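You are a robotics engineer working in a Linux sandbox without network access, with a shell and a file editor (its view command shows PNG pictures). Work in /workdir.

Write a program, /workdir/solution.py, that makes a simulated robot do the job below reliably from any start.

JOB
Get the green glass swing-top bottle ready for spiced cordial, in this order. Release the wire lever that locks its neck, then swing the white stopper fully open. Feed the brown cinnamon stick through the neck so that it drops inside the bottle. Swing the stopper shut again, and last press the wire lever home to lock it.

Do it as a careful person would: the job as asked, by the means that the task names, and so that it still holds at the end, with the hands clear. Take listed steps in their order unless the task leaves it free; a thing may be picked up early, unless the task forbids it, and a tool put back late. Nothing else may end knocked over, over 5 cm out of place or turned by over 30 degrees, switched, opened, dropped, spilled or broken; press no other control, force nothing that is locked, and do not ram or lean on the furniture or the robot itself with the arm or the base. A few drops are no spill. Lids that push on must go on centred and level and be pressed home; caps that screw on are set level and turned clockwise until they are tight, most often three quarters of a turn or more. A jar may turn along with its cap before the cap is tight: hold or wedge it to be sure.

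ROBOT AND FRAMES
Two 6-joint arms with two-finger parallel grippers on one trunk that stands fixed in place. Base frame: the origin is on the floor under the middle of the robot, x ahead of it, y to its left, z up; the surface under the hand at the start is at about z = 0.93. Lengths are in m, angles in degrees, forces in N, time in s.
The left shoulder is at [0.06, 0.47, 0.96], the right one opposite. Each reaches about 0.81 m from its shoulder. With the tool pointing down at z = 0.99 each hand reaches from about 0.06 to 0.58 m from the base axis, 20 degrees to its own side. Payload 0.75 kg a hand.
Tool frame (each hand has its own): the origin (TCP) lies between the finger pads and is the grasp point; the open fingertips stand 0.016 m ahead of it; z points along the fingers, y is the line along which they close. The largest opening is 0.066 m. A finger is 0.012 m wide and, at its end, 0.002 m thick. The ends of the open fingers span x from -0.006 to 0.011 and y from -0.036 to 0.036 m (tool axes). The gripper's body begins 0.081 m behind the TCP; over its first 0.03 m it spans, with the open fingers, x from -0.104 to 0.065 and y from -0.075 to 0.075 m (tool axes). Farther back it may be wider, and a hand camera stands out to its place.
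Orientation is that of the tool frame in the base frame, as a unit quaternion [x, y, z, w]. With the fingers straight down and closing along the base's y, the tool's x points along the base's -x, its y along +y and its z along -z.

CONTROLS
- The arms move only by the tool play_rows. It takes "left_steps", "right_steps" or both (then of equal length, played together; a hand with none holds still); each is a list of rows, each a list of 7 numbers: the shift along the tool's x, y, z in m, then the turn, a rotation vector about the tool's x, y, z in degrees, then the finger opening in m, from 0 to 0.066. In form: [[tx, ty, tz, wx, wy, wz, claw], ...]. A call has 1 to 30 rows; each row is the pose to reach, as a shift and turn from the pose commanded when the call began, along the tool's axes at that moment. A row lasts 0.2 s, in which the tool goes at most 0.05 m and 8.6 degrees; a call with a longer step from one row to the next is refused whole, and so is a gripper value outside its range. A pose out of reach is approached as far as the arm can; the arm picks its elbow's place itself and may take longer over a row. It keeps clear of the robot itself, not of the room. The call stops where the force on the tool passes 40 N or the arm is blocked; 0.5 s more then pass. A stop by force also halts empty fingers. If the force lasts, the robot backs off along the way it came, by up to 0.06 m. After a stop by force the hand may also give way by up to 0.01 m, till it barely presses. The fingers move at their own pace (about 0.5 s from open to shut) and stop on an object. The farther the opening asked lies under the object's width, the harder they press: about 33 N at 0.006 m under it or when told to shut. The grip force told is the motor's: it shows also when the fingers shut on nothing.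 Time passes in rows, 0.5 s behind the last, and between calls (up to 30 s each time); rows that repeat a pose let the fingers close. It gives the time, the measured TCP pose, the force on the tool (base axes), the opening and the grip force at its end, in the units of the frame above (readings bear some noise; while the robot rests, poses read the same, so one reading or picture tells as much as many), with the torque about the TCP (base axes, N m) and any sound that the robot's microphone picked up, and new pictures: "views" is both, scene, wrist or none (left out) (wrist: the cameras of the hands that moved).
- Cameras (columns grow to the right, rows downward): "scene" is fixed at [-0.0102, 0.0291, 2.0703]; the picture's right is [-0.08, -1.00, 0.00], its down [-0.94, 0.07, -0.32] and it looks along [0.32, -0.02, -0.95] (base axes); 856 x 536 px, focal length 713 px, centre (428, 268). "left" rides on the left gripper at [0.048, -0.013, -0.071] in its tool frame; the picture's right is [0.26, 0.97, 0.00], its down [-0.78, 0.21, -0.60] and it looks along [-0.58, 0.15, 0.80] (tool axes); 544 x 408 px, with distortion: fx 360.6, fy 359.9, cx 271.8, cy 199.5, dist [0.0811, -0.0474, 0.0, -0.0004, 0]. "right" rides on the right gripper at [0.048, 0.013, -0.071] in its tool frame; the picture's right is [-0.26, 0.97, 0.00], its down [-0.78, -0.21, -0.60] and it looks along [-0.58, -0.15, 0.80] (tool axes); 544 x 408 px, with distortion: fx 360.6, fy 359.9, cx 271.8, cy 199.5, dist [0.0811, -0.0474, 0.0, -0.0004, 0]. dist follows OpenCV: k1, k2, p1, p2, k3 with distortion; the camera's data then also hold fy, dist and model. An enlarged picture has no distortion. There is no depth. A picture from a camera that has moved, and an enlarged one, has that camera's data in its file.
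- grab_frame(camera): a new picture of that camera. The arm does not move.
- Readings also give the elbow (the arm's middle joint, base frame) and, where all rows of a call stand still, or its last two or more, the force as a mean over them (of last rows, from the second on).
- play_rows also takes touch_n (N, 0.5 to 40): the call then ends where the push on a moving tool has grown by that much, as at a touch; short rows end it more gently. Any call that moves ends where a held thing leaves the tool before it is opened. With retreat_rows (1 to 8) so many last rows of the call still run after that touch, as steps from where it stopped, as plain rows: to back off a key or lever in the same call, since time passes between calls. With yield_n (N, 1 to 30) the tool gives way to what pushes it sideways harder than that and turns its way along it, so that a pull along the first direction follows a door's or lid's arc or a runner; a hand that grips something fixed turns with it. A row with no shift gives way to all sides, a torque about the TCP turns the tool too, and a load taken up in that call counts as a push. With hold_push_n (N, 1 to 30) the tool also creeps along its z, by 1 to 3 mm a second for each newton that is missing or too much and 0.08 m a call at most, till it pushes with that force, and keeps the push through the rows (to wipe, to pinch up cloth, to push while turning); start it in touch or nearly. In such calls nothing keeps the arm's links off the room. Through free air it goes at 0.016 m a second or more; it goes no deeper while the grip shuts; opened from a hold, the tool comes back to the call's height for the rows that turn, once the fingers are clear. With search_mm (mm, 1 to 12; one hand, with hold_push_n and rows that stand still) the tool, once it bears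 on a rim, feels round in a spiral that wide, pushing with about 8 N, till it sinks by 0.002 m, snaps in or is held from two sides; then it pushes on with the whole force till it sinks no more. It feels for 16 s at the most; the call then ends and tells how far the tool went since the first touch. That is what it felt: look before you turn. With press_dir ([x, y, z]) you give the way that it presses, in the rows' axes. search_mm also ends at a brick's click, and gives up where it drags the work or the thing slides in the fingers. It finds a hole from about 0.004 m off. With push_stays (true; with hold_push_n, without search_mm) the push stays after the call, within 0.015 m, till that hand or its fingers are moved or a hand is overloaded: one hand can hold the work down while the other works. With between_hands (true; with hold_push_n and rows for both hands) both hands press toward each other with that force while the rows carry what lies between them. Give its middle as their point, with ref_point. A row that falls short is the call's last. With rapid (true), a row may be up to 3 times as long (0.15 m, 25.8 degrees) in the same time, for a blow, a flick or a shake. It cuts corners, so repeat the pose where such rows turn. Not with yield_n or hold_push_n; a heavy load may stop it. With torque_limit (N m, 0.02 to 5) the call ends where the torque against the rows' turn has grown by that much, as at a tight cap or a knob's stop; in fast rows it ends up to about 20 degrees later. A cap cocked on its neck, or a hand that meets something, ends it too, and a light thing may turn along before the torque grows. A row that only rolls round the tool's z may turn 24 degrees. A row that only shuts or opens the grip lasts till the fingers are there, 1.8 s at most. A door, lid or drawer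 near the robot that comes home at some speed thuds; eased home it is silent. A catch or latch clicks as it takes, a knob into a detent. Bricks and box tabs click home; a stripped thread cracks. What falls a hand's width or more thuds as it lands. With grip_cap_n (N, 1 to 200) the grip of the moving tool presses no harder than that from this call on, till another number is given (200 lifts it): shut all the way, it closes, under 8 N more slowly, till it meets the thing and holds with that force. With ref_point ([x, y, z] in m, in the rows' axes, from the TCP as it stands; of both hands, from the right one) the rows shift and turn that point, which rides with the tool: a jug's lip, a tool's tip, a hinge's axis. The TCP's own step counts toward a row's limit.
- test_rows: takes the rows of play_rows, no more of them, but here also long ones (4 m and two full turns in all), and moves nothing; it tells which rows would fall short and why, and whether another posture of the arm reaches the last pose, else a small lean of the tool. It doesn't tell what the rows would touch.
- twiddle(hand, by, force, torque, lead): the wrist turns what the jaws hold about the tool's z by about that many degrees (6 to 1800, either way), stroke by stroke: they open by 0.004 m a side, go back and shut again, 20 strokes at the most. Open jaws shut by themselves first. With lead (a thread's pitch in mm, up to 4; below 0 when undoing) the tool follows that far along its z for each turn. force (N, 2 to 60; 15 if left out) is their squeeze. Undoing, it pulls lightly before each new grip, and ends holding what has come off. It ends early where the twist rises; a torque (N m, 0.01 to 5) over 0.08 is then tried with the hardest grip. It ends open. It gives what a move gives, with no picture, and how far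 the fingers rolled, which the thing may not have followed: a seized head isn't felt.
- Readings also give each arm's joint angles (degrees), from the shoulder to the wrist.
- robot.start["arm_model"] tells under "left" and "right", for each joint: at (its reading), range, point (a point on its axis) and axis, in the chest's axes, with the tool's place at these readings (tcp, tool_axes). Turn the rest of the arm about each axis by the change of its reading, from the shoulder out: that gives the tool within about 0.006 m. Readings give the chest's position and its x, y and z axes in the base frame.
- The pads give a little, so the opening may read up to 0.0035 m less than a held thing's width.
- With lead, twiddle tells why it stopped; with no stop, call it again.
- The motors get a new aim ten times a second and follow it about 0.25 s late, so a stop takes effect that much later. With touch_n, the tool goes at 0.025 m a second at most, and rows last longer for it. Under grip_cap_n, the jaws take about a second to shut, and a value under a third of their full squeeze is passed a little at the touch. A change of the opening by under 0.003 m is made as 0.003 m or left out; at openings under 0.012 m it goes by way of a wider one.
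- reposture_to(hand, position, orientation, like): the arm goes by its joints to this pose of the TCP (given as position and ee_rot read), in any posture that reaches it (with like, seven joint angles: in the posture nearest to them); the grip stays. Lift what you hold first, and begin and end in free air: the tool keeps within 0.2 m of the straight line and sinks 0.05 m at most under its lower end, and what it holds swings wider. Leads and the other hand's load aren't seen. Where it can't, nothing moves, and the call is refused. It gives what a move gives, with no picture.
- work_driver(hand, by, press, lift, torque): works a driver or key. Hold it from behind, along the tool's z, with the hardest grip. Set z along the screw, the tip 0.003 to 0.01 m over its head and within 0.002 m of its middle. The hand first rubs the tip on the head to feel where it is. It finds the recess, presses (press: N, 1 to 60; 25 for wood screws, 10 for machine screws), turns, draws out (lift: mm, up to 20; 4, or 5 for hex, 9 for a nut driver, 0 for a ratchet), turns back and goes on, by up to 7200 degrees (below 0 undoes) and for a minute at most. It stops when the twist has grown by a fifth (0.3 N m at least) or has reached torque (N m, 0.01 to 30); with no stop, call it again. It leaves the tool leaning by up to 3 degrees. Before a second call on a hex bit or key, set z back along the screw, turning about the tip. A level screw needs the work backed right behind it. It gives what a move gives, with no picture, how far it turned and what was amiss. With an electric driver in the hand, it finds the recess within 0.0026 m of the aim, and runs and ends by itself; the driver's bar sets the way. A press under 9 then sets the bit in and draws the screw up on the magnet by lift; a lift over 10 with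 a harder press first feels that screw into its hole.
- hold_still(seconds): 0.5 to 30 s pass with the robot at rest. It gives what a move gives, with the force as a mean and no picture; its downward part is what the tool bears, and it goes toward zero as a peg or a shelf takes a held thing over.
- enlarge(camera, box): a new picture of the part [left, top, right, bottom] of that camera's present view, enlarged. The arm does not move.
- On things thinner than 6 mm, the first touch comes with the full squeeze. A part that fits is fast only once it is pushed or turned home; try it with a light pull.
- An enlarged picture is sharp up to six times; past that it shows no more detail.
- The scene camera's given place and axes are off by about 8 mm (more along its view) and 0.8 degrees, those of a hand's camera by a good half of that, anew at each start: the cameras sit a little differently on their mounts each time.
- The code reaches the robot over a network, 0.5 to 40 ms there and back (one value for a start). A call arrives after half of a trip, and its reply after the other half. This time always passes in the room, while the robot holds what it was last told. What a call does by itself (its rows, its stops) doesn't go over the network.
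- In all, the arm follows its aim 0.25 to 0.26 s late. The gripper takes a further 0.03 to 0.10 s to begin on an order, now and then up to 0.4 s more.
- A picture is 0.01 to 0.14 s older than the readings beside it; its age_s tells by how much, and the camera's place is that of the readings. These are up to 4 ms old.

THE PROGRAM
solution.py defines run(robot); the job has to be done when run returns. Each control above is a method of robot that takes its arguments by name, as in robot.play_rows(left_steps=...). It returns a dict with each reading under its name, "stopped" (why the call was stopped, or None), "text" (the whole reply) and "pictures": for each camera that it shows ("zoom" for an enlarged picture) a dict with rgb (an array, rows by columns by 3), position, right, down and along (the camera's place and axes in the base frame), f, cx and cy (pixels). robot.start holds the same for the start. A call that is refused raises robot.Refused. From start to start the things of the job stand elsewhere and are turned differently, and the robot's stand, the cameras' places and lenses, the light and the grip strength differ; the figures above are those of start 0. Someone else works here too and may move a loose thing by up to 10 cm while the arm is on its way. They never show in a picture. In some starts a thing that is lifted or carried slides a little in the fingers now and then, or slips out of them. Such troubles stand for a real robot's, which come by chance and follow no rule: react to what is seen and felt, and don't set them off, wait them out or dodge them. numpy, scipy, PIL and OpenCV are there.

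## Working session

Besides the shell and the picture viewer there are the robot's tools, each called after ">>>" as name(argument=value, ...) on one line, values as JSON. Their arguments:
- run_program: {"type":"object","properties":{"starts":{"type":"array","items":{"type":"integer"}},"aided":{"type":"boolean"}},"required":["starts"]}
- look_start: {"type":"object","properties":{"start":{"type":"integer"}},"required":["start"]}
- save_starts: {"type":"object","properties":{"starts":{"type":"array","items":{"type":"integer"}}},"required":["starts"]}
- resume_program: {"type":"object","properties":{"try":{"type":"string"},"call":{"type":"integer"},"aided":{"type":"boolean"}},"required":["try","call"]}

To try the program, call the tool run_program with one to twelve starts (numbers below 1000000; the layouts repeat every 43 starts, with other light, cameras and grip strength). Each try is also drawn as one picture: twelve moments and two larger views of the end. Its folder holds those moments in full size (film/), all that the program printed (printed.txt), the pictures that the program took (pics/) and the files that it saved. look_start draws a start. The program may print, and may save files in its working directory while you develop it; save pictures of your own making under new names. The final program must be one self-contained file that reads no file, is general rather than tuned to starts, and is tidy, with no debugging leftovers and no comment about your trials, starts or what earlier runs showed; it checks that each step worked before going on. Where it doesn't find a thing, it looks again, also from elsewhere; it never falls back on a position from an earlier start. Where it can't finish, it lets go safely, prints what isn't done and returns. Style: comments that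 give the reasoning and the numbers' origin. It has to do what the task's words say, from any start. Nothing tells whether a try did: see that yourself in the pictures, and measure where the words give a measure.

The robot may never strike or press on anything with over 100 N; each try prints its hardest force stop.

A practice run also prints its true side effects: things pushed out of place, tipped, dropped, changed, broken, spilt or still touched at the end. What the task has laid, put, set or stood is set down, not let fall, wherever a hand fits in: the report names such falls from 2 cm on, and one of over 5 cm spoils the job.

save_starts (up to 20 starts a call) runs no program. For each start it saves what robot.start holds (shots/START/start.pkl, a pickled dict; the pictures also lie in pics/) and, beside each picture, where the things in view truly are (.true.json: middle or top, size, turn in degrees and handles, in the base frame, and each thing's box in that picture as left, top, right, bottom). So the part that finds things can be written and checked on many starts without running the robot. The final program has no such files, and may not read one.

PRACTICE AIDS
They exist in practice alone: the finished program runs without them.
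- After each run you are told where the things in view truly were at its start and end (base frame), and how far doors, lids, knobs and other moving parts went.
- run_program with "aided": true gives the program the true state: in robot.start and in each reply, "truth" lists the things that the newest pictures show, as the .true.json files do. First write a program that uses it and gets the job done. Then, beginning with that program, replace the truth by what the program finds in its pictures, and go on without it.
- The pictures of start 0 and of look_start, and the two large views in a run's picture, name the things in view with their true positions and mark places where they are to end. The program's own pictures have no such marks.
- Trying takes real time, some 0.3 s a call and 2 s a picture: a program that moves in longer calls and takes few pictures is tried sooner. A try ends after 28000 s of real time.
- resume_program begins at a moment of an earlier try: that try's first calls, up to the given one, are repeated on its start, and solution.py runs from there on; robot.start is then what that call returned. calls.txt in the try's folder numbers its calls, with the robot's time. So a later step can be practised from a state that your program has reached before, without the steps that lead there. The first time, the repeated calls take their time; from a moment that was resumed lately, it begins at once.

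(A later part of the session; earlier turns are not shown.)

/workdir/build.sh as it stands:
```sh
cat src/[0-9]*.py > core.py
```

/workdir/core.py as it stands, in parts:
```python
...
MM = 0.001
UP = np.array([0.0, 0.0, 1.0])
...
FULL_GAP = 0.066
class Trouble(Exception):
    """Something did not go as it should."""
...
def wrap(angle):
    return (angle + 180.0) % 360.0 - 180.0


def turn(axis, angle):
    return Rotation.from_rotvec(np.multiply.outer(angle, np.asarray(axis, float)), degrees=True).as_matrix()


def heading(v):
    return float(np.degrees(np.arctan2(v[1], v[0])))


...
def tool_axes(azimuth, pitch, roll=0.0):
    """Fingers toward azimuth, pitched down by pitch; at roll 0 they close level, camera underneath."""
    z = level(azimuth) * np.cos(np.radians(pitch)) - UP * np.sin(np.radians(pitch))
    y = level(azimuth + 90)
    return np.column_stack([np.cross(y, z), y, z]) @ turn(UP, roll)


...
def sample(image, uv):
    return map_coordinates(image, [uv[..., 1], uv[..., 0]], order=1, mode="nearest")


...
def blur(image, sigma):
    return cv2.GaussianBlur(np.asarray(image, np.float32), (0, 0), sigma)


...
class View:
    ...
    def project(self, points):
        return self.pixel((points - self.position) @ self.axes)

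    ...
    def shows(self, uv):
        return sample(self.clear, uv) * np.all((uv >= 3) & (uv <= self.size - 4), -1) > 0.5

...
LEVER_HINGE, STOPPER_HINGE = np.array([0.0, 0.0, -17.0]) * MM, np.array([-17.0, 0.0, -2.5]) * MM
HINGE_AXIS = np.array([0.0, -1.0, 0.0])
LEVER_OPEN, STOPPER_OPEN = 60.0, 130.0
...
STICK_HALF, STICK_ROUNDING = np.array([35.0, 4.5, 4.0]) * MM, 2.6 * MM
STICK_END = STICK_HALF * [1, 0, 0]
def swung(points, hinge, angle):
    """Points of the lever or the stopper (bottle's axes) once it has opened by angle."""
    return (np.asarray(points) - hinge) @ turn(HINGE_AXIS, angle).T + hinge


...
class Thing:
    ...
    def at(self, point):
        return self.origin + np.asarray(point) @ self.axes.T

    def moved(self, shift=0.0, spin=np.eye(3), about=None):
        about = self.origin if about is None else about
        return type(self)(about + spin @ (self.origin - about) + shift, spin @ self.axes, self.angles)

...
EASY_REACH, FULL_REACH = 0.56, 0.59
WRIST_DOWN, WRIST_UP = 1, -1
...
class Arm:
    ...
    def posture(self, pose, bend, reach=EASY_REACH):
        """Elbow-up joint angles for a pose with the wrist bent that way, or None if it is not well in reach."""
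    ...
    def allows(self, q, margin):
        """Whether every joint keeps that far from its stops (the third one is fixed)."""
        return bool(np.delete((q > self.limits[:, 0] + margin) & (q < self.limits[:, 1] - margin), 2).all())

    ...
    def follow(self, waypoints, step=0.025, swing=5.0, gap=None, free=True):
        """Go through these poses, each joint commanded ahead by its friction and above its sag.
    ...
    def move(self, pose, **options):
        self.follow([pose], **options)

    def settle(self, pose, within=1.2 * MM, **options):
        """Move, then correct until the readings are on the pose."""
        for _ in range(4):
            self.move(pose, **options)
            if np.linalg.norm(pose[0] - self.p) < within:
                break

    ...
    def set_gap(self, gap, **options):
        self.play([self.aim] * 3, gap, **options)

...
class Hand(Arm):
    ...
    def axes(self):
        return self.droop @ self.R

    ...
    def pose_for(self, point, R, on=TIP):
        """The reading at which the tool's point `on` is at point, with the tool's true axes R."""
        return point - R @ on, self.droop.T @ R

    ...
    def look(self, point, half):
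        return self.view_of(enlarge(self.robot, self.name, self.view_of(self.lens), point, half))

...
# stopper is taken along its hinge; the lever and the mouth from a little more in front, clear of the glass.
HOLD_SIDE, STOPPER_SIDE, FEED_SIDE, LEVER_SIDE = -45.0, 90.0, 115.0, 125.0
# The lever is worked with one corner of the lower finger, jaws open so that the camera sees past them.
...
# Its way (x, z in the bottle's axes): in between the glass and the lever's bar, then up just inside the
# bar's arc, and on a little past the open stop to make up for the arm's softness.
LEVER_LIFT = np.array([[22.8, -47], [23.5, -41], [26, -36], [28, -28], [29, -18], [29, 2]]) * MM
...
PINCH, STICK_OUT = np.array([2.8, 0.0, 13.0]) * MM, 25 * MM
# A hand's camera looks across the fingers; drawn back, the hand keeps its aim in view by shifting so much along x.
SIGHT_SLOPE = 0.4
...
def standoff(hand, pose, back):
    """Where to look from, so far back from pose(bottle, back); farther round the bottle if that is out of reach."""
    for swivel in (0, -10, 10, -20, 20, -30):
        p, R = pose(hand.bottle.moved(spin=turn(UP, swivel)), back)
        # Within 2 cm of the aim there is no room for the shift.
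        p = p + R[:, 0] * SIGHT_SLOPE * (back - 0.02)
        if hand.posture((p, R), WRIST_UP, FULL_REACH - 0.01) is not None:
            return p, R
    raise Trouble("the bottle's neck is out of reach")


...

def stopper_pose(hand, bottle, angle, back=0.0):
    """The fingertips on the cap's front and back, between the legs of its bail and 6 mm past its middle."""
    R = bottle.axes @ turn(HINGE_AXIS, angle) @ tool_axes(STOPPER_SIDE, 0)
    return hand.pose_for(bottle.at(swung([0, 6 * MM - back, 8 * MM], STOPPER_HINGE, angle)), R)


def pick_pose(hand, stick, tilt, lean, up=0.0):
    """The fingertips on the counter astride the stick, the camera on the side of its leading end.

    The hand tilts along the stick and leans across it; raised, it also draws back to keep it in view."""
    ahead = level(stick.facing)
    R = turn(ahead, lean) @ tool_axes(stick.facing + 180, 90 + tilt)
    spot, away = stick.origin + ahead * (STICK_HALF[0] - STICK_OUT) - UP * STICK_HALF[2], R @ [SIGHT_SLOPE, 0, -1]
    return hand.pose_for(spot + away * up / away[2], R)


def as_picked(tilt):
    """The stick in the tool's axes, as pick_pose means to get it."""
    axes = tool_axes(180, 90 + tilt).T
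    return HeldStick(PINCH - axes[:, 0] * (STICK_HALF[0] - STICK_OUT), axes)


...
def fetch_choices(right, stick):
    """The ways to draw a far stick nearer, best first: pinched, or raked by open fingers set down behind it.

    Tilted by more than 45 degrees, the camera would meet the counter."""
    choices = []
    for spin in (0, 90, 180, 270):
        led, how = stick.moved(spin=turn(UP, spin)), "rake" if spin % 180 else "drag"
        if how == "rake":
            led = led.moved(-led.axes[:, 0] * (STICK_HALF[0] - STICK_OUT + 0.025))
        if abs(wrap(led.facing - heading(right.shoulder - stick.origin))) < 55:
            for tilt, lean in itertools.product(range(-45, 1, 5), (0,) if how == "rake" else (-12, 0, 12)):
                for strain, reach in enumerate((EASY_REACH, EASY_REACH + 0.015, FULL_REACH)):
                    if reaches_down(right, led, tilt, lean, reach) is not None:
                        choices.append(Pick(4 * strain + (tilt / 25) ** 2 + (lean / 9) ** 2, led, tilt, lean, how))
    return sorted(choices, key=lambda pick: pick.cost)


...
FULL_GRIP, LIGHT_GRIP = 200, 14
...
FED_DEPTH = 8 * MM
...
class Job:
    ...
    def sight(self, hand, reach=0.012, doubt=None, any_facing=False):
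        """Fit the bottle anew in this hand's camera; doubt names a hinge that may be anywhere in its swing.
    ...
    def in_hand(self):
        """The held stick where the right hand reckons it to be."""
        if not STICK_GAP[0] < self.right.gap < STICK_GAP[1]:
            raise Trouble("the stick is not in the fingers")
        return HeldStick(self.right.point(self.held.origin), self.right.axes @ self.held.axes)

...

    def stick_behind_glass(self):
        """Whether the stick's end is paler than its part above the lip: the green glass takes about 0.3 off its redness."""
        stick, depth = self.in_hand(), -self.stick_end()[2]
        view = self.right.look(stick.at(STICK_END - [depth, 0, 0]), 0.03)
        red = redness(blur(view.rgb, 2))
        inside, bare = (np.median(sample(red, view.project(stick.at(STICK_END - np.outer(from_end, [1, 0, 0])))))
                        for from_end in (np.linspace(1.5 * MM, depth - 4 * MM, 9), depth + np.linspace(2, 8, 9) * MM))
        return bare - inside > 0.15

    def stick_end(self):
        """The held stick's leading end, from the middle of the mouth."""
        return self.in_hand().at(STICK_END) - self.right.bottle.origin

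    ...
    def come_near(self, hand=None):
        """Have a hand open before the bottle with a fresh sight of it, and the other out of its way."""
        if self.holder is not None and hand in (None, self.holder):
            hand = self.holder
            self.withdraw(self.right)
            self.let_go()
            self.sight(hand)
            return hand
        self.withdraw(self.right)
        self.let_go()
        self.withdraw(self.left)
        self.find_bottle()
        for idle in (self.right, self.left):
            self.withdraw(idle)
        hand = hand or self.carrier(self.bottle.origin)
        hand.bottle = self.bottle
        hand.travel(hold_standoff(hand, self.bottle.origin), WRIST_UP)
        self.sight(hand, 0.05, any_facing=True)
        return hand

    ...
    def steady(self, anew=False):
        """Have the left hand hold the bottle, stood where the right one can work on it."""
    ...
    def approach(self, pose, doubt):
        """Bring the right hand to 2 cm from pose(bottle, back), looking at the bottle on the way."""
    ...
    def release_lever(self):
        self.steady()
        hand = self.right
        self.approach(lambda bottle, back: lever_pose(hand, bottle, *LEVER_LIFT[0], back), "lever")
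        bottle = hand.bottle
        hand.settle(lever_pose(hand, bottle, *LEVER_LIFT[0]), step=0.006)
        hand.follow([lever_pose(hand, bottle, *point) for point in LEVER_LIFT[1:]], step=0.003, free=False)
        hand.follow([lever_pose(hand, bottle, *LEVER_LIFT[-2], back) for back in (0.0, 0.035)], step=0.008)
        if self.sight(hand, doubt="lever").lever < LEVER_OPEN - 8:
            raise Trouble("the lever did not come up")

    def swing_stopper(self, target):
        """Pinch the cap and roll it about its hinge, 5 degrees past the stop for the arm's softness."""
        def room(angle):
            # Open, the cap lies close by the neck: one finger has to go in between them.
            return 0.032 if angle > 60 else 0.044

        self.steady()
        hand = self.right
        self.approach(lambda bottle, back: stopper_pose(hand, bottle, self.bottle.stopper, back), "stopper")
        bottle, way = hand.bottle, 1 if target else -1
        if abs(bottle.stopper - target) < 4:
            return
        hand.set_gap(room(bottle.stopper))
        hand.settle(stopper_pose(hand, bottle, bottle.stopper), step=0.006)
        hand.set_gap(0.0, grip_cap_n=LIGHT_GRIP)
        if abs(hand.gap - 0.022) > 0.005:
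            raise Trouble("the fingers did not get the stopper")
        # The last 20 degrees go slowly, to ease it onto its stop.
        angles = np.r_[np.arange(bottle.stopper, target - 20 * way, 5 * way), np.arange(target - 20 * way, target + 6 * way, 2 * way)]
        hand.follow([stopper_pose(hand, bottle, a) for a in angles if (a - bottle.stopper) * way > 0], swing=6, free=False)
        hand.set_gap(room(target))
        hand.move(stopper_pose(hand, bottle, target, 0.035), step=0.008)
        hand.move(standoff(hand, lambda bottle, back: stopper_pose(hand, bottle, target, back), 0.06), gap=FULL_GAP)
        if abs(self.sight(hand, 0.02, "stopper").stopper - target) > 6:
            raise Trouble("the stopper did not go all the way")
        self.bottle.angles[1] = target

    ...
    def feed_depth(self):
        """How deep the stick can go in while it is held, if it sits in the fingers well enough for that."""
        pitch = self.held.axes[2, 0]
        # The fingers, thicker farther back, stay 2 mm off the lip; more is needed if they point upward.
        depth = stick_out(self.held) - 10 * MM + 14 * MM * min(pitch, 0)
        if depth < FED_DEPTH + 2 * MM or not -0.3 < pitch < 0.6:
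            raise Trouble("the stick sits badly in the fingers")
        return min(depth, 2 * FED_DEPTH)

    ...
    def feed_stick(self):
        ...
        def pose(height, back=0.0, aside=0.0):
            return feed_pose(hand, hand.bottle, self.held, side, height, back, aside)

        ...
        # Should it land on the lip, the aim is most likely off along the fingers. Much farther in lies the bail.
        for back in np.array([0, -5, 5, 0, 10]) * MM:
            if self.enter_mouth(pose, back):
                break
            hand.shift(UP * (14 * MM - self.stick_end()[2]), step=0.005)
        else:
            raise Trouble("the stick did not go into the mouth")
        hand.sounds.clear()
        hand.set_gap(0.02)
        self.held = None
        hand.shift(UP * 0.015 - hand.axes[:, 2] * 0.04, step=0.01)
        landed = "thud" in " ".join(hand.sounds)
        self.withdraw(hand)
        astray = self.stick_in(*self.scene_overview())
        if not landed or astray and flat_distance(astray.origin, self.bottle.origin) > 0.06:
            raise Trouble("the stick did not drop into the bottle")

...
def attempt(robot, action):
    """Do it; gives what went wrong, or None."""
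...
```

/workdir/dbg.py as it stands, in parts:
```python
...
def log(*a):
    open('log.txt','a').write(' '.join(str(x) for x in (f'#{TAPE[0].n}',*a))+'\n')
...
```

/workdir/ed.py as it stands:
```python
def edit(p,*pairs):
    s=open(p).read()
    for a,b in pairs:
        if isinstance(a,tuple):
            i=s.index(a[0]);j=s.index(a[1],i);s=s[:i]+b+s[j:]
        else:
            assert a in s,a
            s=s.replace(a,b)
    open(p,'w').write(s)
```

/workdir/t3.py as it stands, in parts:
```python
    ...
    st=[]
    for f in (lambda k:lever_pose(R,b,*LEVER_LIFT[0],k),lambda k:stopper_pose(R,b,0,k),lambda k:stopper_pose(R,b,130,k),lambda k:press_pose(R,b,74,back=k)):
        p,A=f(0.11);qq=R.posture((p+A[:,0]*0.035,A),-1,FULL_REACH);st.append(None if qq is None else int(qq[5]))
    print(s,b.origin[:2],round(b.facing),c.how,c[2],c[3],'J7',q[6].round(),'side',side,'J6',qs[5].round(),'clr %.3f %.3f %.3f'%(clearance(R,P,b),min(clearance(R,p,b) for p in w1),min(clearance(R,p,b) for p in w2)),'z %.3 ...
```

```bash
cd /workdir && for r in runs/02[123]_start*; do echo == $r; grep -h "'step': 0.003, 'free': False" $r/moves.txt | head -2 | cut -c1-150; grep -m1 -B1 "swing_stopper 130" $r/log.txt | head -1| cut -c1-150; done; sed -n 1,200p runs/023_start26/moves.txt | grep -E "^#(7[0-9]|8[0-9]|9[01]) " | cut -c1-190
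```

```text
== runs/021_start17
#149 r p=[0.462  0.0168 1.1659] e=[ 1.7  1.7 -9.8] gap=0.0659 q=[ 33.  39.  -0.  48. -93. -70.   4.] sag=[-0.   0.9 -0.   0.7 -0.4 -0.  -0.2] {'step':
#151 open_stopper
== runs/021_start23
#64 r p=[0.416  0.0655 1.1578] e=[ 3.2 -0.2 -9.7] gap=0.0659 q=[ 42.  29.  -0.  65. -90. -51.  -3.] sag=[ 0.2  1.3 -0.   0.5 -0.3  0.5 -0.1] {'step': 
#66 open_stopper
== runs/021_start3
#61 r p=[ 0.4386 -0.0131  1.1801] e=[  3.2   1.6 -11.4] gap=0.066 q=[ 33.  26.  -0.  70. -84. -66.  -8.] sag=[ 0.1  1.2  0.   0.3 -0.7 -0.   0.2] {'st
#247 r p=[ 0.4295 -0.0117  1.156 ] e=[ 2.8 -0.8  1.6] gap=0.0653 q=[ 33.  26.   0.  77. -79. -67. -15.] sag=[-0.   1.1  0.   0.4 -0.5  0.  -0.1] {'ste
#63 open_stopper
== runs/022_start17
#89 r p=[0.4375 0.0055 1.1664] e=[-2.6  1.6 -8.8] gap=0.0659 q=[ 33.  34.   0.  56. -91. -73.  -3.] sag=[-0.2  1.5  0.   0.4 -0.4  0.1 -0. ] {'step': 
#200 r p=[0.4371 0.0102 1.1284] e=[  3.    1.9 -10.5] gap=0.0657 q=[ 33.  39.  -0.  57. -88. -77.  -7.] sag=[-0.1  1.2  0.   0.2 -0.4 -0.3 -0.2] {'ste
#91 open_stopper
== runs/022_start23
#66 r p=[0.4137 0.0677 1.1561] e=[  2.    2.  -11.1] gap=0.0659 q=[ 44.  27.   0.  69. -88. -46.  -6.] sag=[-0.1  1.2 -0.   0.5 -0.  -0.2 -0.3] {'step
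#68 open_stopper
== runs/022_start3
== runs/023_start10
#62 r p=[ 0.4238 -0.0377  1.1704] e=[ 1.7  1.7 -8.3] gap=0.066 q=[ 34.  13.  -0.  89. -80. -53. -20.] sag=[-0.1  1.  -0.   0.4 -0.3  0.1  0. ] {'step'
#81 r p=[ 0.4233 -0.0379  1.1679] e=[  1.5   0.6 -10.4] gap=0.066 q=[ 34.  13.   0.  90. -80. -53. -21.] sag=[-0.2  1.2  0.  -0.2 -0.5 -0.2  0.2] {'st
#83 open_stopper
== runs/023_start16
#79 r p=[0.4428 0.07   1.1545] e=[  3.1   2.1 -12.4] gap=0.066 q=[ 43.  31.  -0.  63. -91. -44.   1.] sag=[ 0.   1.  -0.   0.6 -0.1  0.2 -0.4] {'step'
#81 open_stopper
== runs/023_start22
#100 r p=[0.4027 0.0421 1.1697] e=[  2.    1.3 -11.5] gap=0.0659 q=[ 39.  30.  -0.  65. -86. -63.  -5.] sag=[-0.   1.3  0.  -0.1 -0.4  0.1  0.1] {'ste
#102 open_stopper
== runs/023_start23
#60 r p=[0.412  0.0672 1.1545] e=[  3.1   2.3 -12. ] gap=0.0659 q=[ 44.  27.   0.  71. -86. -45.  -7.] sag=[ 0.1  0.9  0.   0.6 -0.3  0.4 -0.2] {'step
#174 r p=[0.4045 0.0705 1.1325] e=[0.5 0.6 1. ] gap=0.0659 q=[ 45.  28.  -0.  75. -78. -47. -17.] sag=[-0.1  1.1 -0.   0.3 -0.5 -0.1  0.2] {'step': 0.
#62 open_stopper
== runs/023_start26
#78 r p=[0.4444 0.0572 1.1593] e=[  3.3   2.6 -11.2] gap=0.0659 q=[ 43.  27.  -0.  70. -85. -40.  -6.] sag=[-0.2  1.1 -0.   0.4 -0.6 -0.2 -0. ] {'step
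#503 r p=[0.4649 0.0648 1.1427] e=[ 0.1 -0.9  3.5] gap=0.0659 q=[ 41.  34.   0.  63. -82. -45. -11.] sag=[-0.   1.3 -0.   0.6 -0.5  0.1  0.1] {'step':
#80 open_stopper
== runs/023_start3
#61 r p=[ 0.482  -0.0375  1.1795] e=[  2.6   1.9 -11. ] gap=0.066 q=[ 29.  24.   0.  73. -82. -59. -10.] sag=[-0.1  1.2 -0.   0.4 -0.5 -0.2 -0.3] {'st
#230 r p=[ 0.4741 -0.0341  1.1563] e=[ 2.6 -0.9  1.2] gap=0.065 q=[ 30.  26.   0.  76. -79. -62. -16.] sag=[-0.1  1.2 -0.   0.4 -0.1 -0.4 -0.3] {'step
#63 open_stopper
#70 r p=[ 0.4457 -0.0459  1.1174] e=[ 0.1  0.7 -1.6] gap=0.0659 q=[ 31.  20.  -0.  91. -77. -59. -24.] sag=[ 0.   1.8 -0.   0.3 -0.3  0.  -0.1] {}
#72 r p=[ 0.4491 -0.0069  1.1298] e=[-1.7 -3.1  6.9] gap=0.0659 q=[ 36.  21.   0.  86. -76. -48. -22.] sag=[-0.1  1.1 -0.   0.6 -0.2 -0.1 -0.5] {}
#73 r p=[ 0.451  -0.0042  1.1239] e=[ 0.2 -0.4  1. ] gap=0.0659 q=[ 36.  22.  -0.  85. -76. -48. -21.] sag=[-0.1  1.  -0.   0.6 -0.4 -0.  -0.2] {}
#75 r p=[0.4353 0.0386 1.1223] e=[-0.8  0.2  0.4] gap=0.0659 q=[ 42.  25.  -0.  81. -74. -43. -22.] sag=[-0.1  1.  -0.   0.5 -0.8 -0.1  0.4] {}
#77 r p=[0.4375 0.0585 1.1214] e=[ 1.  -0.3 -0.1] gap=0.0659 q=[ 43.  27.   0.  77. -75. -41. -20.] sag=[-0.2  1.1 -0.   0.4 -0.6 -0.2 -0. ] {'step': 0.006}
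#78 r p=[0.4444 0.0572 1.1593] e=[  3.3   2.6 -11.2] gap=0.0659 q=[ 43.  27.  -0.  70. -85. -40.  -6.] sag=[-0.2  1.1 -0.   0.4 -0.6 -0.2 -0. ] {'step': 0.003, 'free': False}
#79 r p=[0.437  0.0239 1.1443] e=[ 0.6  4.  -6.2] gap=0.0659 q=[ 40.  22.  -0.  81. -79. -43. -16.] sag=[ 0.1  1.7 -0.   0.2 -0.4  0.   0.1] {'step': 0.008}
#81 r p=[0.3753 0.0394 1.1273] e=[ 1.  -1.9 -3.2] gap=0.0659 q=[ 64.  13.   0.  98.  43. -26. -39.] sag=[-0.1  1.6  0.   0.5  0.1  0.2 -0.1] {}
#82 r p=[0.3741 0.0407 1.1307] e=[-0.2 -0.6  0.2] gap=0.0659 q=[ 64.  13.  -0.  98.  43. -26. -39.] sag=[ 0.   1.6  0.   0.5  0.6  0.1 -0.4] {}
#84 r p=[0.3782 0.0733 1.1454] e=[-1.2 -1.1  5.8] gap=0.0659 q=[ 64.  17.   0.  88.  48. -18. -45.] sag=[ 0.1  1.2  0.   0.5  0.8 -0.  -0.5] {}
#85 r p=[0.3788 0.0749 1.1428] e=[-0.6  0.5  3.2] gap=0.0659 q=[ 64.  17.  -0.  88.  46. -17. -44.] sag=[ 0.1  1.1  0.   0.4 -0.  -0.   0.3] {}
#86 r p=[0.3804 0.0738 1.1396] e=[ 1.  -0.6  0. ] gap=0.0659 q=[ 64.  17.  -0.  88.  48. -17. -45.] sag=[ 0.   1.1  0.   0.4 -0.1 -0.1  0.2] {}
#89 r p=[0.3912 0.0906 1.1378] e=[-0.9 -0.  -1.8] gap=0.044 q=[ 62.  21.  -0.  83.  42. -14. -40.] sag=[ 0.1  1.1  0.   0.5  0.7  0.1 -0.6] {'step': 0.006}
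#90 r p=[0.3919 0.0911 1.1403] e=[-0.2  0.5  0.7] gap=0.044 q=[ 62.  21.  -0.  83.  39. -15. -37.] sag=[ 0.   1.1  0.   0.5 -0.1  0.1  0.2] {'step': 0.006}
#91 r p=[0.3942 0.0903 1.1399] e=[ 2.1 -0.3  0.3] gap=0.0221 q=[ 62.  21.  -0.  83.  38. -15. -36.] sag=[ 0.   1.1  0.   0.5 -0.1  0.1  0.2] {'swing': 6, 'free': False}
```

```bash
cd /workdir && for r in runs/02[0123]_start*; do echo == $r $(grep -h "held \[" $r/log.txt | awk '{print}' | sed 's/.*held \(\[[^]]*\]\) \(\[[^]]*\]\) out \([0-9.]*\).*/\2 \3/' | tr -s ' ' | awk '{printf "%s|",$0}' | cut -c1-200); done
```

```text
== runs/020_start1
== runs/020_start17 [ 1. -0.01 -0.01] 19.7|[ 1. -0.02 -0.01] 28.0|[ 1. -0.02 -0.01] 35.2|[ 1. -0.02 -0. ] 41.6|
== runs/020_start23
== runs/020_start7
== runs/021_start17 [ 1. -0. -0.] 27.3|[ 1. -0. -0.] 27.3|[ 1. -0.02 -0.03] 27.4|[ 1. -0. -0.] 25.8|[ 1. -0. 0.] 25.9|[ 1. -0.01 -0.06] 26.0|[ 1. -0. -0.] 25.4|[ 1. -0. -0.] 25.8|[ 1. -0. -0.] 26.0|[ 1. -0. -0.] 26.3|
== runs/021_start23 [ 0.95 -0. 0.31] 24.3|[ 0.95 -0. 0.31] 26.3|[ 1. -0. -0.] 25.0|[ 1. -0. -0.] 26.5|[ 1. -0. 0.] 26.4|[ 1. 0.01 -0.02] 26.4|[ 1. -0. -0.] 23.6|[ 1. -0. 0.] 24.6|
== runs/021_start3 [ 0.97 -0.03 0.24] 26.9|[ 0.97 -0.03 0.24] 26.9|[ 0.97 -0.03 0.24] 26.9|[ 0.97 -0.03 0.24] 27.0|[ 0.96 -0.04 0.28] 26.9|[ 0.96 -0.04 0.28] 27.6|[ 0.96 -0.02 0.29] 27.7|[ 0.96 -0.02 0.29] 27.6|[ 0.96 -
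== runs/022_start17 [ 1. -0. -0.06] 24.8|[ 1. -0. -0.06] 24.8|[ 1. -0. -0.06] 24.8|[ 1. -0. -0.06] 24.8|[ 1. -0. -0.06] 24.8|
== runs/022_start23 [ 0.97 -0. 0.24] 26.9|[ 0.97 -0. 0.24] 26.8|[ 0.97 -0. 0.24] 26.8|[ 0.97 -0. 0.24] 27.0|[ 0.97 -0. 0.24] 27.0|[ 0.97 -0. 0.24] 26.8|[ 0.97 -0. 0.24] 26.8|[ 0.97 -0. 0.24] 26.8|[ 0.97 -0. 0.24] 26.8|[
== runs/022_start3
== runs/023_start10 [ 1. -0. -0.07] 24.6|[ 1. -0. -0.07] 24.8|[ 1. -0. -0.07] 24.8|[ 1. -0. -0.07] 24.7|[ 1. -0. -0.07] 24.7|[ 1. -0. -0.07] 24.7|[ 1. -0. -0.07] 24.7|
== runs/023_start16 [ 0.96 -0. -0.27] 22.6|[ 0.97 -0. -0.26] 22.9|[ 0.96 -0. -0.27] 24.6|[ 0.96 -0. -0.27] 24.6|[ 0.96 -0. -0.27] 24.6|[ 0.96 -0. -0.27] 24.6|[ 0.96 -0. -0.27] 24.6|[ 0.96 -0. -0.27] 24.7|[ 0.96 -0. -0.27
== runs/023_start22 [ 0.96 -0. -0.29] 20.8|[ 0.95 -0. -0.31] 21.8|[ 0.95 -0. -0.31] 20.0|[ 0.96 -0. -0.3 ] 22.8|[ 0.95 -0. -0.3 ] 20.0|[ 0.95 -0. -0.31] 21.6|
== runs/023_start23 [ 0.97 -0. 0.24] 23.8|[ 0.97 -0. 0.24] 23.7|[ 0.97 -0. 0.24] 23.7|[ 0.97 -0. 0.24] 23.7|[ 0.97 -0. 0.24] 23.7|
== runs/023_start26 [ 1. -0. -0.08] 22.4|[ 1. -0. -0.08] 23.5|[ 1. -0. -0.08] 23.5|[ 1. -0. -0.08] 23.5|[ 1. -0. -0.08] 23.5|[ 1. -0. -0.08] 23.5|[ 1. -0. -0.08] 23.5|[ 1. -0. -0.08] 23.5|[ 1. -0. -0.08] 23.5|[ 1. -0. -0
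== runs/023_start3 [ 1. -0. -0.04] 27.0|[ 1. -0. -0.04] 27.0|[ 1. -0. -0.04] 27.0|[ 1. -0. -0.04] 27.0|[ 1. -0. -0.04] 27.0|[ 1. -0. -0.04] 27.0|[ 1. -0. -0.04] 27.0|[ 1. -0. -0.04] 27.0|[ 1. -0. -0.04] 27.0|[ 1. -0. -0
```

```bash
cd /workdir && cat > tmp/e1.py <<'EOF'
from ed import edit
edit('src/5_poses.py',
("HOLD_SIDE, STOPPER_SIDE, FEED_SIDE, LEVER_SIDE = -45.0, 90.0, 115.0, 125.0","HOLD_SIDE, STOPPER_SIDE, FEED_SIDE, LEVER_SIDE = -45.0, 90.0, 125.0, 125.0"),
(("# bar's arc, and on a little","# A hand's camera looks across"),
'''# bar's arc (which ends at z = -6), and on past that by the centimetre that the arm trails under its drag.
LEVER_LIFT = np.array([[21.5, -47], [22, -41], [24.5, -36], [27, -28], [28, -18], [28, 6]]) * MM
# Where the axis of a stick that was picked off the counter passes between the pads.
PINCH = np.array([2.8, 0.0, 13.0]) * MM
'''),
("        if hand.posture((p, R), WRIST_UP, FULL_REACH - 0.01) is not None:\n            return p, R",
 "        q = hand.posture((p, R), WRIST_UP, FULL_REACH - 0.01)\n        if q is not None and hand.allows(q, 5):\n            return p, R"),
(("def stopper_pose(","def pick_pose("),
'''def stopper_pose(hand, bottle, angle, side=STOPPER_SIDE, back=0.0):
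    """The fingertips on the cap's front and back, between the legs of its bail and 6 mm past its middle."""
    R = bottle.axes @ turn(HINGE_AXIS, angle) @ tool_axes(side, 0)
    return hand.pose_for(bottle.at(swung(UP * 8 * MM, STOPPER_HINGE, angle)) + R[:, 2] * (6 * MM - back), R)


def stopper_side(hand, bottle):
    """Along the hinge, or as little aside from it as lets the wrist roll the stopper open short of its own stop."""
    for side in STOPPER_SIDE - np.array([0, 6, 12, 18]):
        q = hand.posture(stopper_pose(hand, bottle, STOPPER_OPEN + 5, side), WRIST_UP, FULL_REACH)
        if q is not None and hand.allows(q, 8):
            return side
    return STOPPER_SIDE


def pinch_offset(tilt):
    """How far from its middle the stick is pinched, toward the end that goes in first.

    That leaves 29 mm standing out, as much as the camera sees; or more, if the tilt
    means that the fingers will point upward and so have their thick part near the lip."""
    return (6 + 0.25 * tilt) * MM


'''),
("stick.origin + ahead * (STICK_HALF[0] - STICK_OUT) - UP","stick.origin + ahead * pinch_offset(tilt) - UP"),
("PINCH - axes[:, 0] * (STICK_HALF[0] - STICK_OUT), axes","PINCH - axes[:, 0] * pinch_offset(tilt), axes"),
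(("        led, how = stick.moved(spin=turn(UP, spin)), \"rake\"","                for strain"),
'''        turned, how = stick.moved(spin=turn(UP, spin)), "rake" if spin % 180 else "drag"
        if abs(wrap(turned.facing - heading(right.shoulder - stick.origin))) < 55:
            for tilt, lean in itertools.product(range(-45, 1, 5), (0,) if how == "rake" else (-12, 0, 12)):
                led = turned.moved(-turned.axes[:, 0] * (pinch_offset(tilt) + 0.025)) if how == "rake" else turned
'''),
)
edit('src/6_job.py',
(("    def stick_behind_glass","    def stick_end"),
'''    def stick_behind_glass(self):
        """Whether the green glass tints the stick's end: that gives 0.34 and more here, bare cinnamon under 0.1."""
        stick = self.in_hand()
        view = self.right.look(stick.origin, 0.06)
        rgb = blur(view.rgb, 2)
        green = np.log((rgb[..., 1] + 3) / (rgb[..., 0] + 3))
        end, far = (view.project(stick.at(STICK_END - np.outer(np.linspace(*span, 9), [MM, 0, 0])))
                    for span in ((1.5, 8), (45, 65)))
        end, far = (sample(green, uv)[view.shows(uv)] for uv in (end, far))
        return len(end) > 0 and len(far) > 0 and np.median(end) - np.median(far) > 0.2

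'''),
("        if self.sight(hand, doubt=\"lever\").lever < LEVER_OPEN - 8:","        if self.sight(hand, doubt=\"lever\").lever < LEVER_OPEN - 5:"),
(("        self.steady()\n        hand = self.right\n        self.approach(lambda bottle, back: stopper_pose","        if abs(self.sight(hand, 0.02, \"stopper\")"),
'''        def pose(bottle, back):
            return stopper_pose(hand, bottle, self.bottle.stopper, stopper_side(hand, bottle), back)

        self.steady()
        hand = self.right
        self.approach(pose, "stopper")
        bottle, side, way = hand.bottle, stopper_side(hand, hand.bottle), 1 if target else -1
        if abs(bottle.stopper - target) < 4:
            return
        hand.set_gap(room(bottle.stopper))
        hand.settle(pose(bottle, 0.0), step=0.006)
        hand.set_gap(0.0, grip_cap_n=LIGHT_GRIP)
        if abs(hand.gap - 0.022) > 0.005:
            raise Trouble("the fingers did not get the stopper")
        # The last 20 degrees go slowly, to ease it onto its stop.
        angles = np.r_[np.arange(bottle.stopper, target - 20 * way, 5 * way), target + way * np.arange(-20, 5, 2)]
        hand.follow([stopper_pose(hand, bottle, a, side) for a in angles if (a - bottle.stopper) * way > 0], swing=6, free=False)
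        self.bottle.angles[1] = target
        hand.set_gap(room(target))
        hand.move(pose(bottle, 0.035), step=0.008)
        hand.move(standoff(hand, pose, 0.06), gap=FULL_GAP)
'''),
("        if depth < FED_DEPTH + 2 * MM or not -0.3 < pitch < 0.6:","        if depth < FED_DEPTH + MM or not -0.4 < pitch < 0.6:"),
("        return min(depth, 2 * FED_DEPTH)","        return min(depth, FED_DEPTH + 4 * MM)"),
("            self.sight(hand)\n            if self.stick_end()[2] < -FED_DEPTH:","            attempt(self.robot, lambda: self.sight(hand))\n            if self.stick_end()[2] < -FED_DEPTH:"),
("        hand.set_gap(0.02)\n        self.held = None","        # Opened no wider than this, the fingers keep clear of the bail.\n        hand.set_gap(0.017)\n        self.held = None"),
)
edit('t3.py',("stopper_pose(R,b,0,k)","stopper_pose(R,b,0,stopper_side(R,b),k)"),("stopper_pose(R,b,130,k)","stopper_pose(R,b,130,stopper_side(R,b),k)"),("'side',side,","'side',side,stopper_side(R,b),"))
EOF
python tmp/e1.py 2>&1 || PYTHONPATH=. python tmp/e1.py; sh build.sh; grep -n STICK_OUT core.py; time python t3.py
```

```text
0 [0.4  0.02] -28 lift 0 0 J7 -97.0 side 125.0 90.0 J6 81.0 clr 0.071 0.096 0.069 z 0.996 1.020 [-77, -33, -23, -77] mill 0.06 0s
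1 [0.4  0.02] -28 drag -35 0 J7 -59.0 side 125.0 90.0 J6 81.0 clr 0.125 0.176 0.098 z 0.997 1.005 [-77, -33, -23, -77]  0s
2 [0.4  0.02] -28 lift 0 0 J7 -133.0 side 125.0 90.0 J6 81.0 clr 0.155 0.172 0.103 z 0.996 1.006 [-77, -33, -23, -77] mill 0.05 0s
3 [0.491 0.02 ] -46 drag -20 0 J7 -11.0 side 125.0 84.0 J6 65.0 clr 0.108 0.114 0.074 z 0.997 1.004 [-61, -34, -29, -60]  0s
4 [0.4  0.02] -28 lift 0 0 J7 -25.0 side 125.0 90.0 J6 81.0 clr 0.037 0.065 0.030 z 0.997 1.002 [-77, -33, -23, -77] mill -0.01 0s
5 [0.401 0.02 ] -28 lift 0 0 J7 -79.0 side 125.0 90.0 J6 81.0 clr 0.041 0.052 0.035 z 0.997 1.018 [-77, -33, -23, -77]  0s
6 [0.407 0.04 ] -27 lift 0 0 J7 -147.0 side 125.0 90.0 J6 80.0 clr 0.051 0.057 0.049 z 0.996 1.002 [-76, -33, -23, -76]  0s
7 [0.4  0.02] -28 drag -30 0 J7 -7.0 side 125.0 90.0 J6 81.0 clr 0.146 0.146 0.085 z 0.985 0.989 [-77, -33, -23, -77]  0s
8 [0.4  0.08] -37 lift 0 0 J7 -43.0 side 125.0 84.0 J6 65.0 clr 0.047 0.075 0.046 z 0.997 1.012 [-61, -35, -29, -60] mill 0.11 0s
9 [0.439 0.02 ] -31 lift 0 0 J7 -86.0 side 125.0 90.0 J6 80.0 clr 0.234 0.224 0.107 z 0.996 1.022 [-76, -33, -23, -75] mill 0.07 0s
10 [0.429 0.02 ] -30 rake -25 0 J7 -8.0 side 125.0 90.0 J6 80.0 clr 0.115 0.115 0.080 z 0.989 0.992 [-76, -33, -23, -76]  0s
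11 [0.4  0.02] -28 lift 0 0 J7 -45.0 side 125.0 90.0 J6 81.0 clr 0.095 0.126 0.081 z 0.998 1.008 [-77, -33, -23, -77] mill -0.01 0s
12 [0.401 0.02 ] -28 lift 0 0 J7 -23.0 side 125.0 90.0 J6 81.0 clr 0.040 0.068 0.040 z 0.996 1.001 [-77, -33, -23, -77]  0s
13 [0.407 0.02 ] -28 lift 0 0 J7 -45.0 side 125.0 90.0 J6 81.0 clr 0.074 0.096 0.074 z 0.997 1.009 [-77, -33, -23, -77] mill 0.05 0s
14 [0.44 0.08] -40 lift 0 0 J7 -76.0 side 125.0 84.0 J6 64.0 clr 0.054 0.053 0.050 z 0.997 1.023 [-60, -34, -28, -59] mill 0.04 0s
15 [0.409 0.02 ] -28 lift 0 0 J7 11.0 side 125.0 90.0 J6 81.0 clr 0.138 0.137 0.089 z 0.997 0.998 [-77, -33, -23, -77]  0s
16 [0.431 0.08 ] -39 lift 18 -6 J7 131.0 side 125.0 84.0 J6 59.0 clr 0.031 0.035 0.035 z 1.002 1.033 [-60, -34, -28, -59]  0s
17 [0.451 0.02 ] -32 lift 0 0 J7 -22.0 side 125.0 90.0 J6 79.0 clr 0.087 0.106 0.081 z 0.996 1.001 [-75, -32, -23, -75]  0s
18 [0.435 0.08 ] -39 lift -12 0 J7 -11.0 side 125.0 84.0 J6 75.0 clr 0.041 0.062 0.037 z 0.983 0.962 [-60, -34, -28, -59] mill 0.16 0s
19 [0.451 0.08 ] -40 lift 0 0 J7 7.0 side 125.0 84.0 J6 63.0 clr 0.041 0.068 0.041 z 0.997 1.001 [-59, -33, -28, -58]  0s
20 [0.403 0.04 ] -27 lift 0 0 J7 -82.0 side 125.0 90.0 J6 80.0 clr 0.051 0.060 0.040 z 0.997 1.021 [-76, -33, -23, -76] mill 0.10 0s
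21 [0.425 0.02 ] -30 lift 0 0 J7 -31.0 side 125.0 90.0 J6 80.0 clr 0.118 0.144 0.095 z 0.997 1.003 [-76, -33, -23, -76] mill 0.09 0s
22 [0.38 0.08] -27 lift 12 6 J7 -144.0 side 125.0 90.0 J6 71.0 clr 0.054 0.056 0.049 z 1.003 1.037 [-70, -30, -20, -70] mill 0.12 0s
23 [0.395 0.1  ] -35 lift 18 6 J7 165.0 side 125.0 84.0 J6 59.0 clr 0.052 0.049 0.057 z 1.002 1.032 [-60, -34, -28, -59] mill 0.15 0s
24 [0.445 0.08 ] -40 lift 0 0 J7 -3.0 side 125.0 84.0 J6 63.0 clr 0.037 0.051 0.032 z 0.999 1.007 [-59, -33, -28, -58]  0s
25 [0.4  0.04] -27 lift 0 0 J7 -91.0 side 125.0 90.0 J6 80.0 clr 0.040 0.066 0.040 z 0.996 1.021 [-76, -33, -23, -76]  0s
26 [0.419 0.1  ] -37 rake -35 0 J7 -1.0 side 125.0 84.0 J6 63.0 clr 0.036 0.071 0.032 z 0.985 0.989 [-59, -33, -28, -58] mill 0.15 0s
27 [0.393 0.08 ] -28 lift -6 0 J7 8.0 side 125.0 90.0 J6 77.0 clr 0.046 0.048 0.028 z 0.988 0.977 [-70, -29, -20, -70] mill 0.10 0s
28 [0.4  0.02] -28 lift -12 0 J7 -0.0 side 125.0 90.0 J6 89.0 clr 0.167 0.167 0.089 z 0.975 0.952 [-77, -33, -23, -77]  0s
29 [0.401 0.02 ] -28 lift 0 0 J7 -19.0 side 125.0 90.0 J6 81.0 clr 0.083 0.108 0.082 z 0.997 1.001 [-77, -33, -23, -77]  0s
30 [0.429 0.02 ] -30 lift 0 0 J7 -120.0 side 125.0 90.0 J6 80.0 clr 0.095 0.102 0.073 z 0.996 1.011 [-76, -33, -23, -76] mill 0.08 0s
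31 [0.4  0.06] -30 rake -40 0 J7 54.0 side 125.0 90.0 J6 75.0 clr 0.059 0.055 0.055 z 0.945 0.967 [-71, -30, -20, -70]  0s
32 [0.385 0.1  ] -35 lift 0 0 J7 16.0 side 125.0 84.0 J6 65.0 clr 0.029 0.034 0.016 z 0.999 1.003 [-60, -34, -29, -59] mill 0.18 0s
33 [0.405 0.02 ] -28 lift 0 0 J7 28.0 side 125.0 90.0 J6 81.0 clr 0.059 0.066 0.046 z 0.996 0.994 [-77, -33, -23, -77] mill 0.05 0s
34 [0.405 0.02 ] -28 lift 0 0 J7 -105.0 side 125.0 90.0 J6 81.0 clr 0.129 0.137 0.078 z 0.999 1.023 [-77, -33, -23, -77] mill 0.09 0s
35 [0.401 0.02 ] -28 lift 0 0 J7 -118.0 side 125.0 90.0 J6 81.0 clr 0.117 0.094 0.067 z 0.998 1.017 [-77, -33, -23, -77]  0s
36 [0.44 0.06] -41 lift 0 0 J7 -94.0 side 125.0 84.0 J6 65.0 clr 0.032 0.032 0.032 z 0.998 1.018 [-61, -34, -29, -60]  0s
37 [0.489 0.02 ] -46 drag -25 0 J7 -17.0 side 125.0 84.0 J6 65.0 clr 0.206 0.202 0.102 z 0.997 1.003 [-61, -35, -29, -60]  0s
38 [0.435 0.08 ] -39 lift -6 -6 J7 -18.0 side 125.0 84.0 J6 69.0 clr 0.022 0.051 0.023 z 0.999 0.991 [-60, -34, -28, -59]  0s
39 [0.405 0.02 ] -28 lift 0 0 J7 -47.0 side 125.0 90.0 J6 81.0 clr 0.053 0.081 0.053 z 0.997 1.007 [-77, -33, -23, -77] mill 0.22 0s
40 [0.447 0.08 ] -40 lift -6 0 J7 -28.0 side 125.0 84.0 J6 68.0 clr 0.029 0.060 0.029 z 0.995 0.994 [-59, -33, -28, -58] mill 0.18 0s
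41 [0.439 0.02 ] -31 rake -25 0 J7 -7.0 side 125.0 90.0 J6 80.0 clr 0.094 0.095 0.068 z 0.989 0.992 [-76, -33, -23, -75]  0s
42 [0.42 0.04] -28 lift 0 0 J7 -13.0 side 125.0 90.0 J6 79.0 clr 0.034 0.062 0.034 z 0.996 1.000 [-75, -32, -23, -75] mill -0.01 0s
real	0m5.392s
user	0m5.323s
sys	0m0.146s
```

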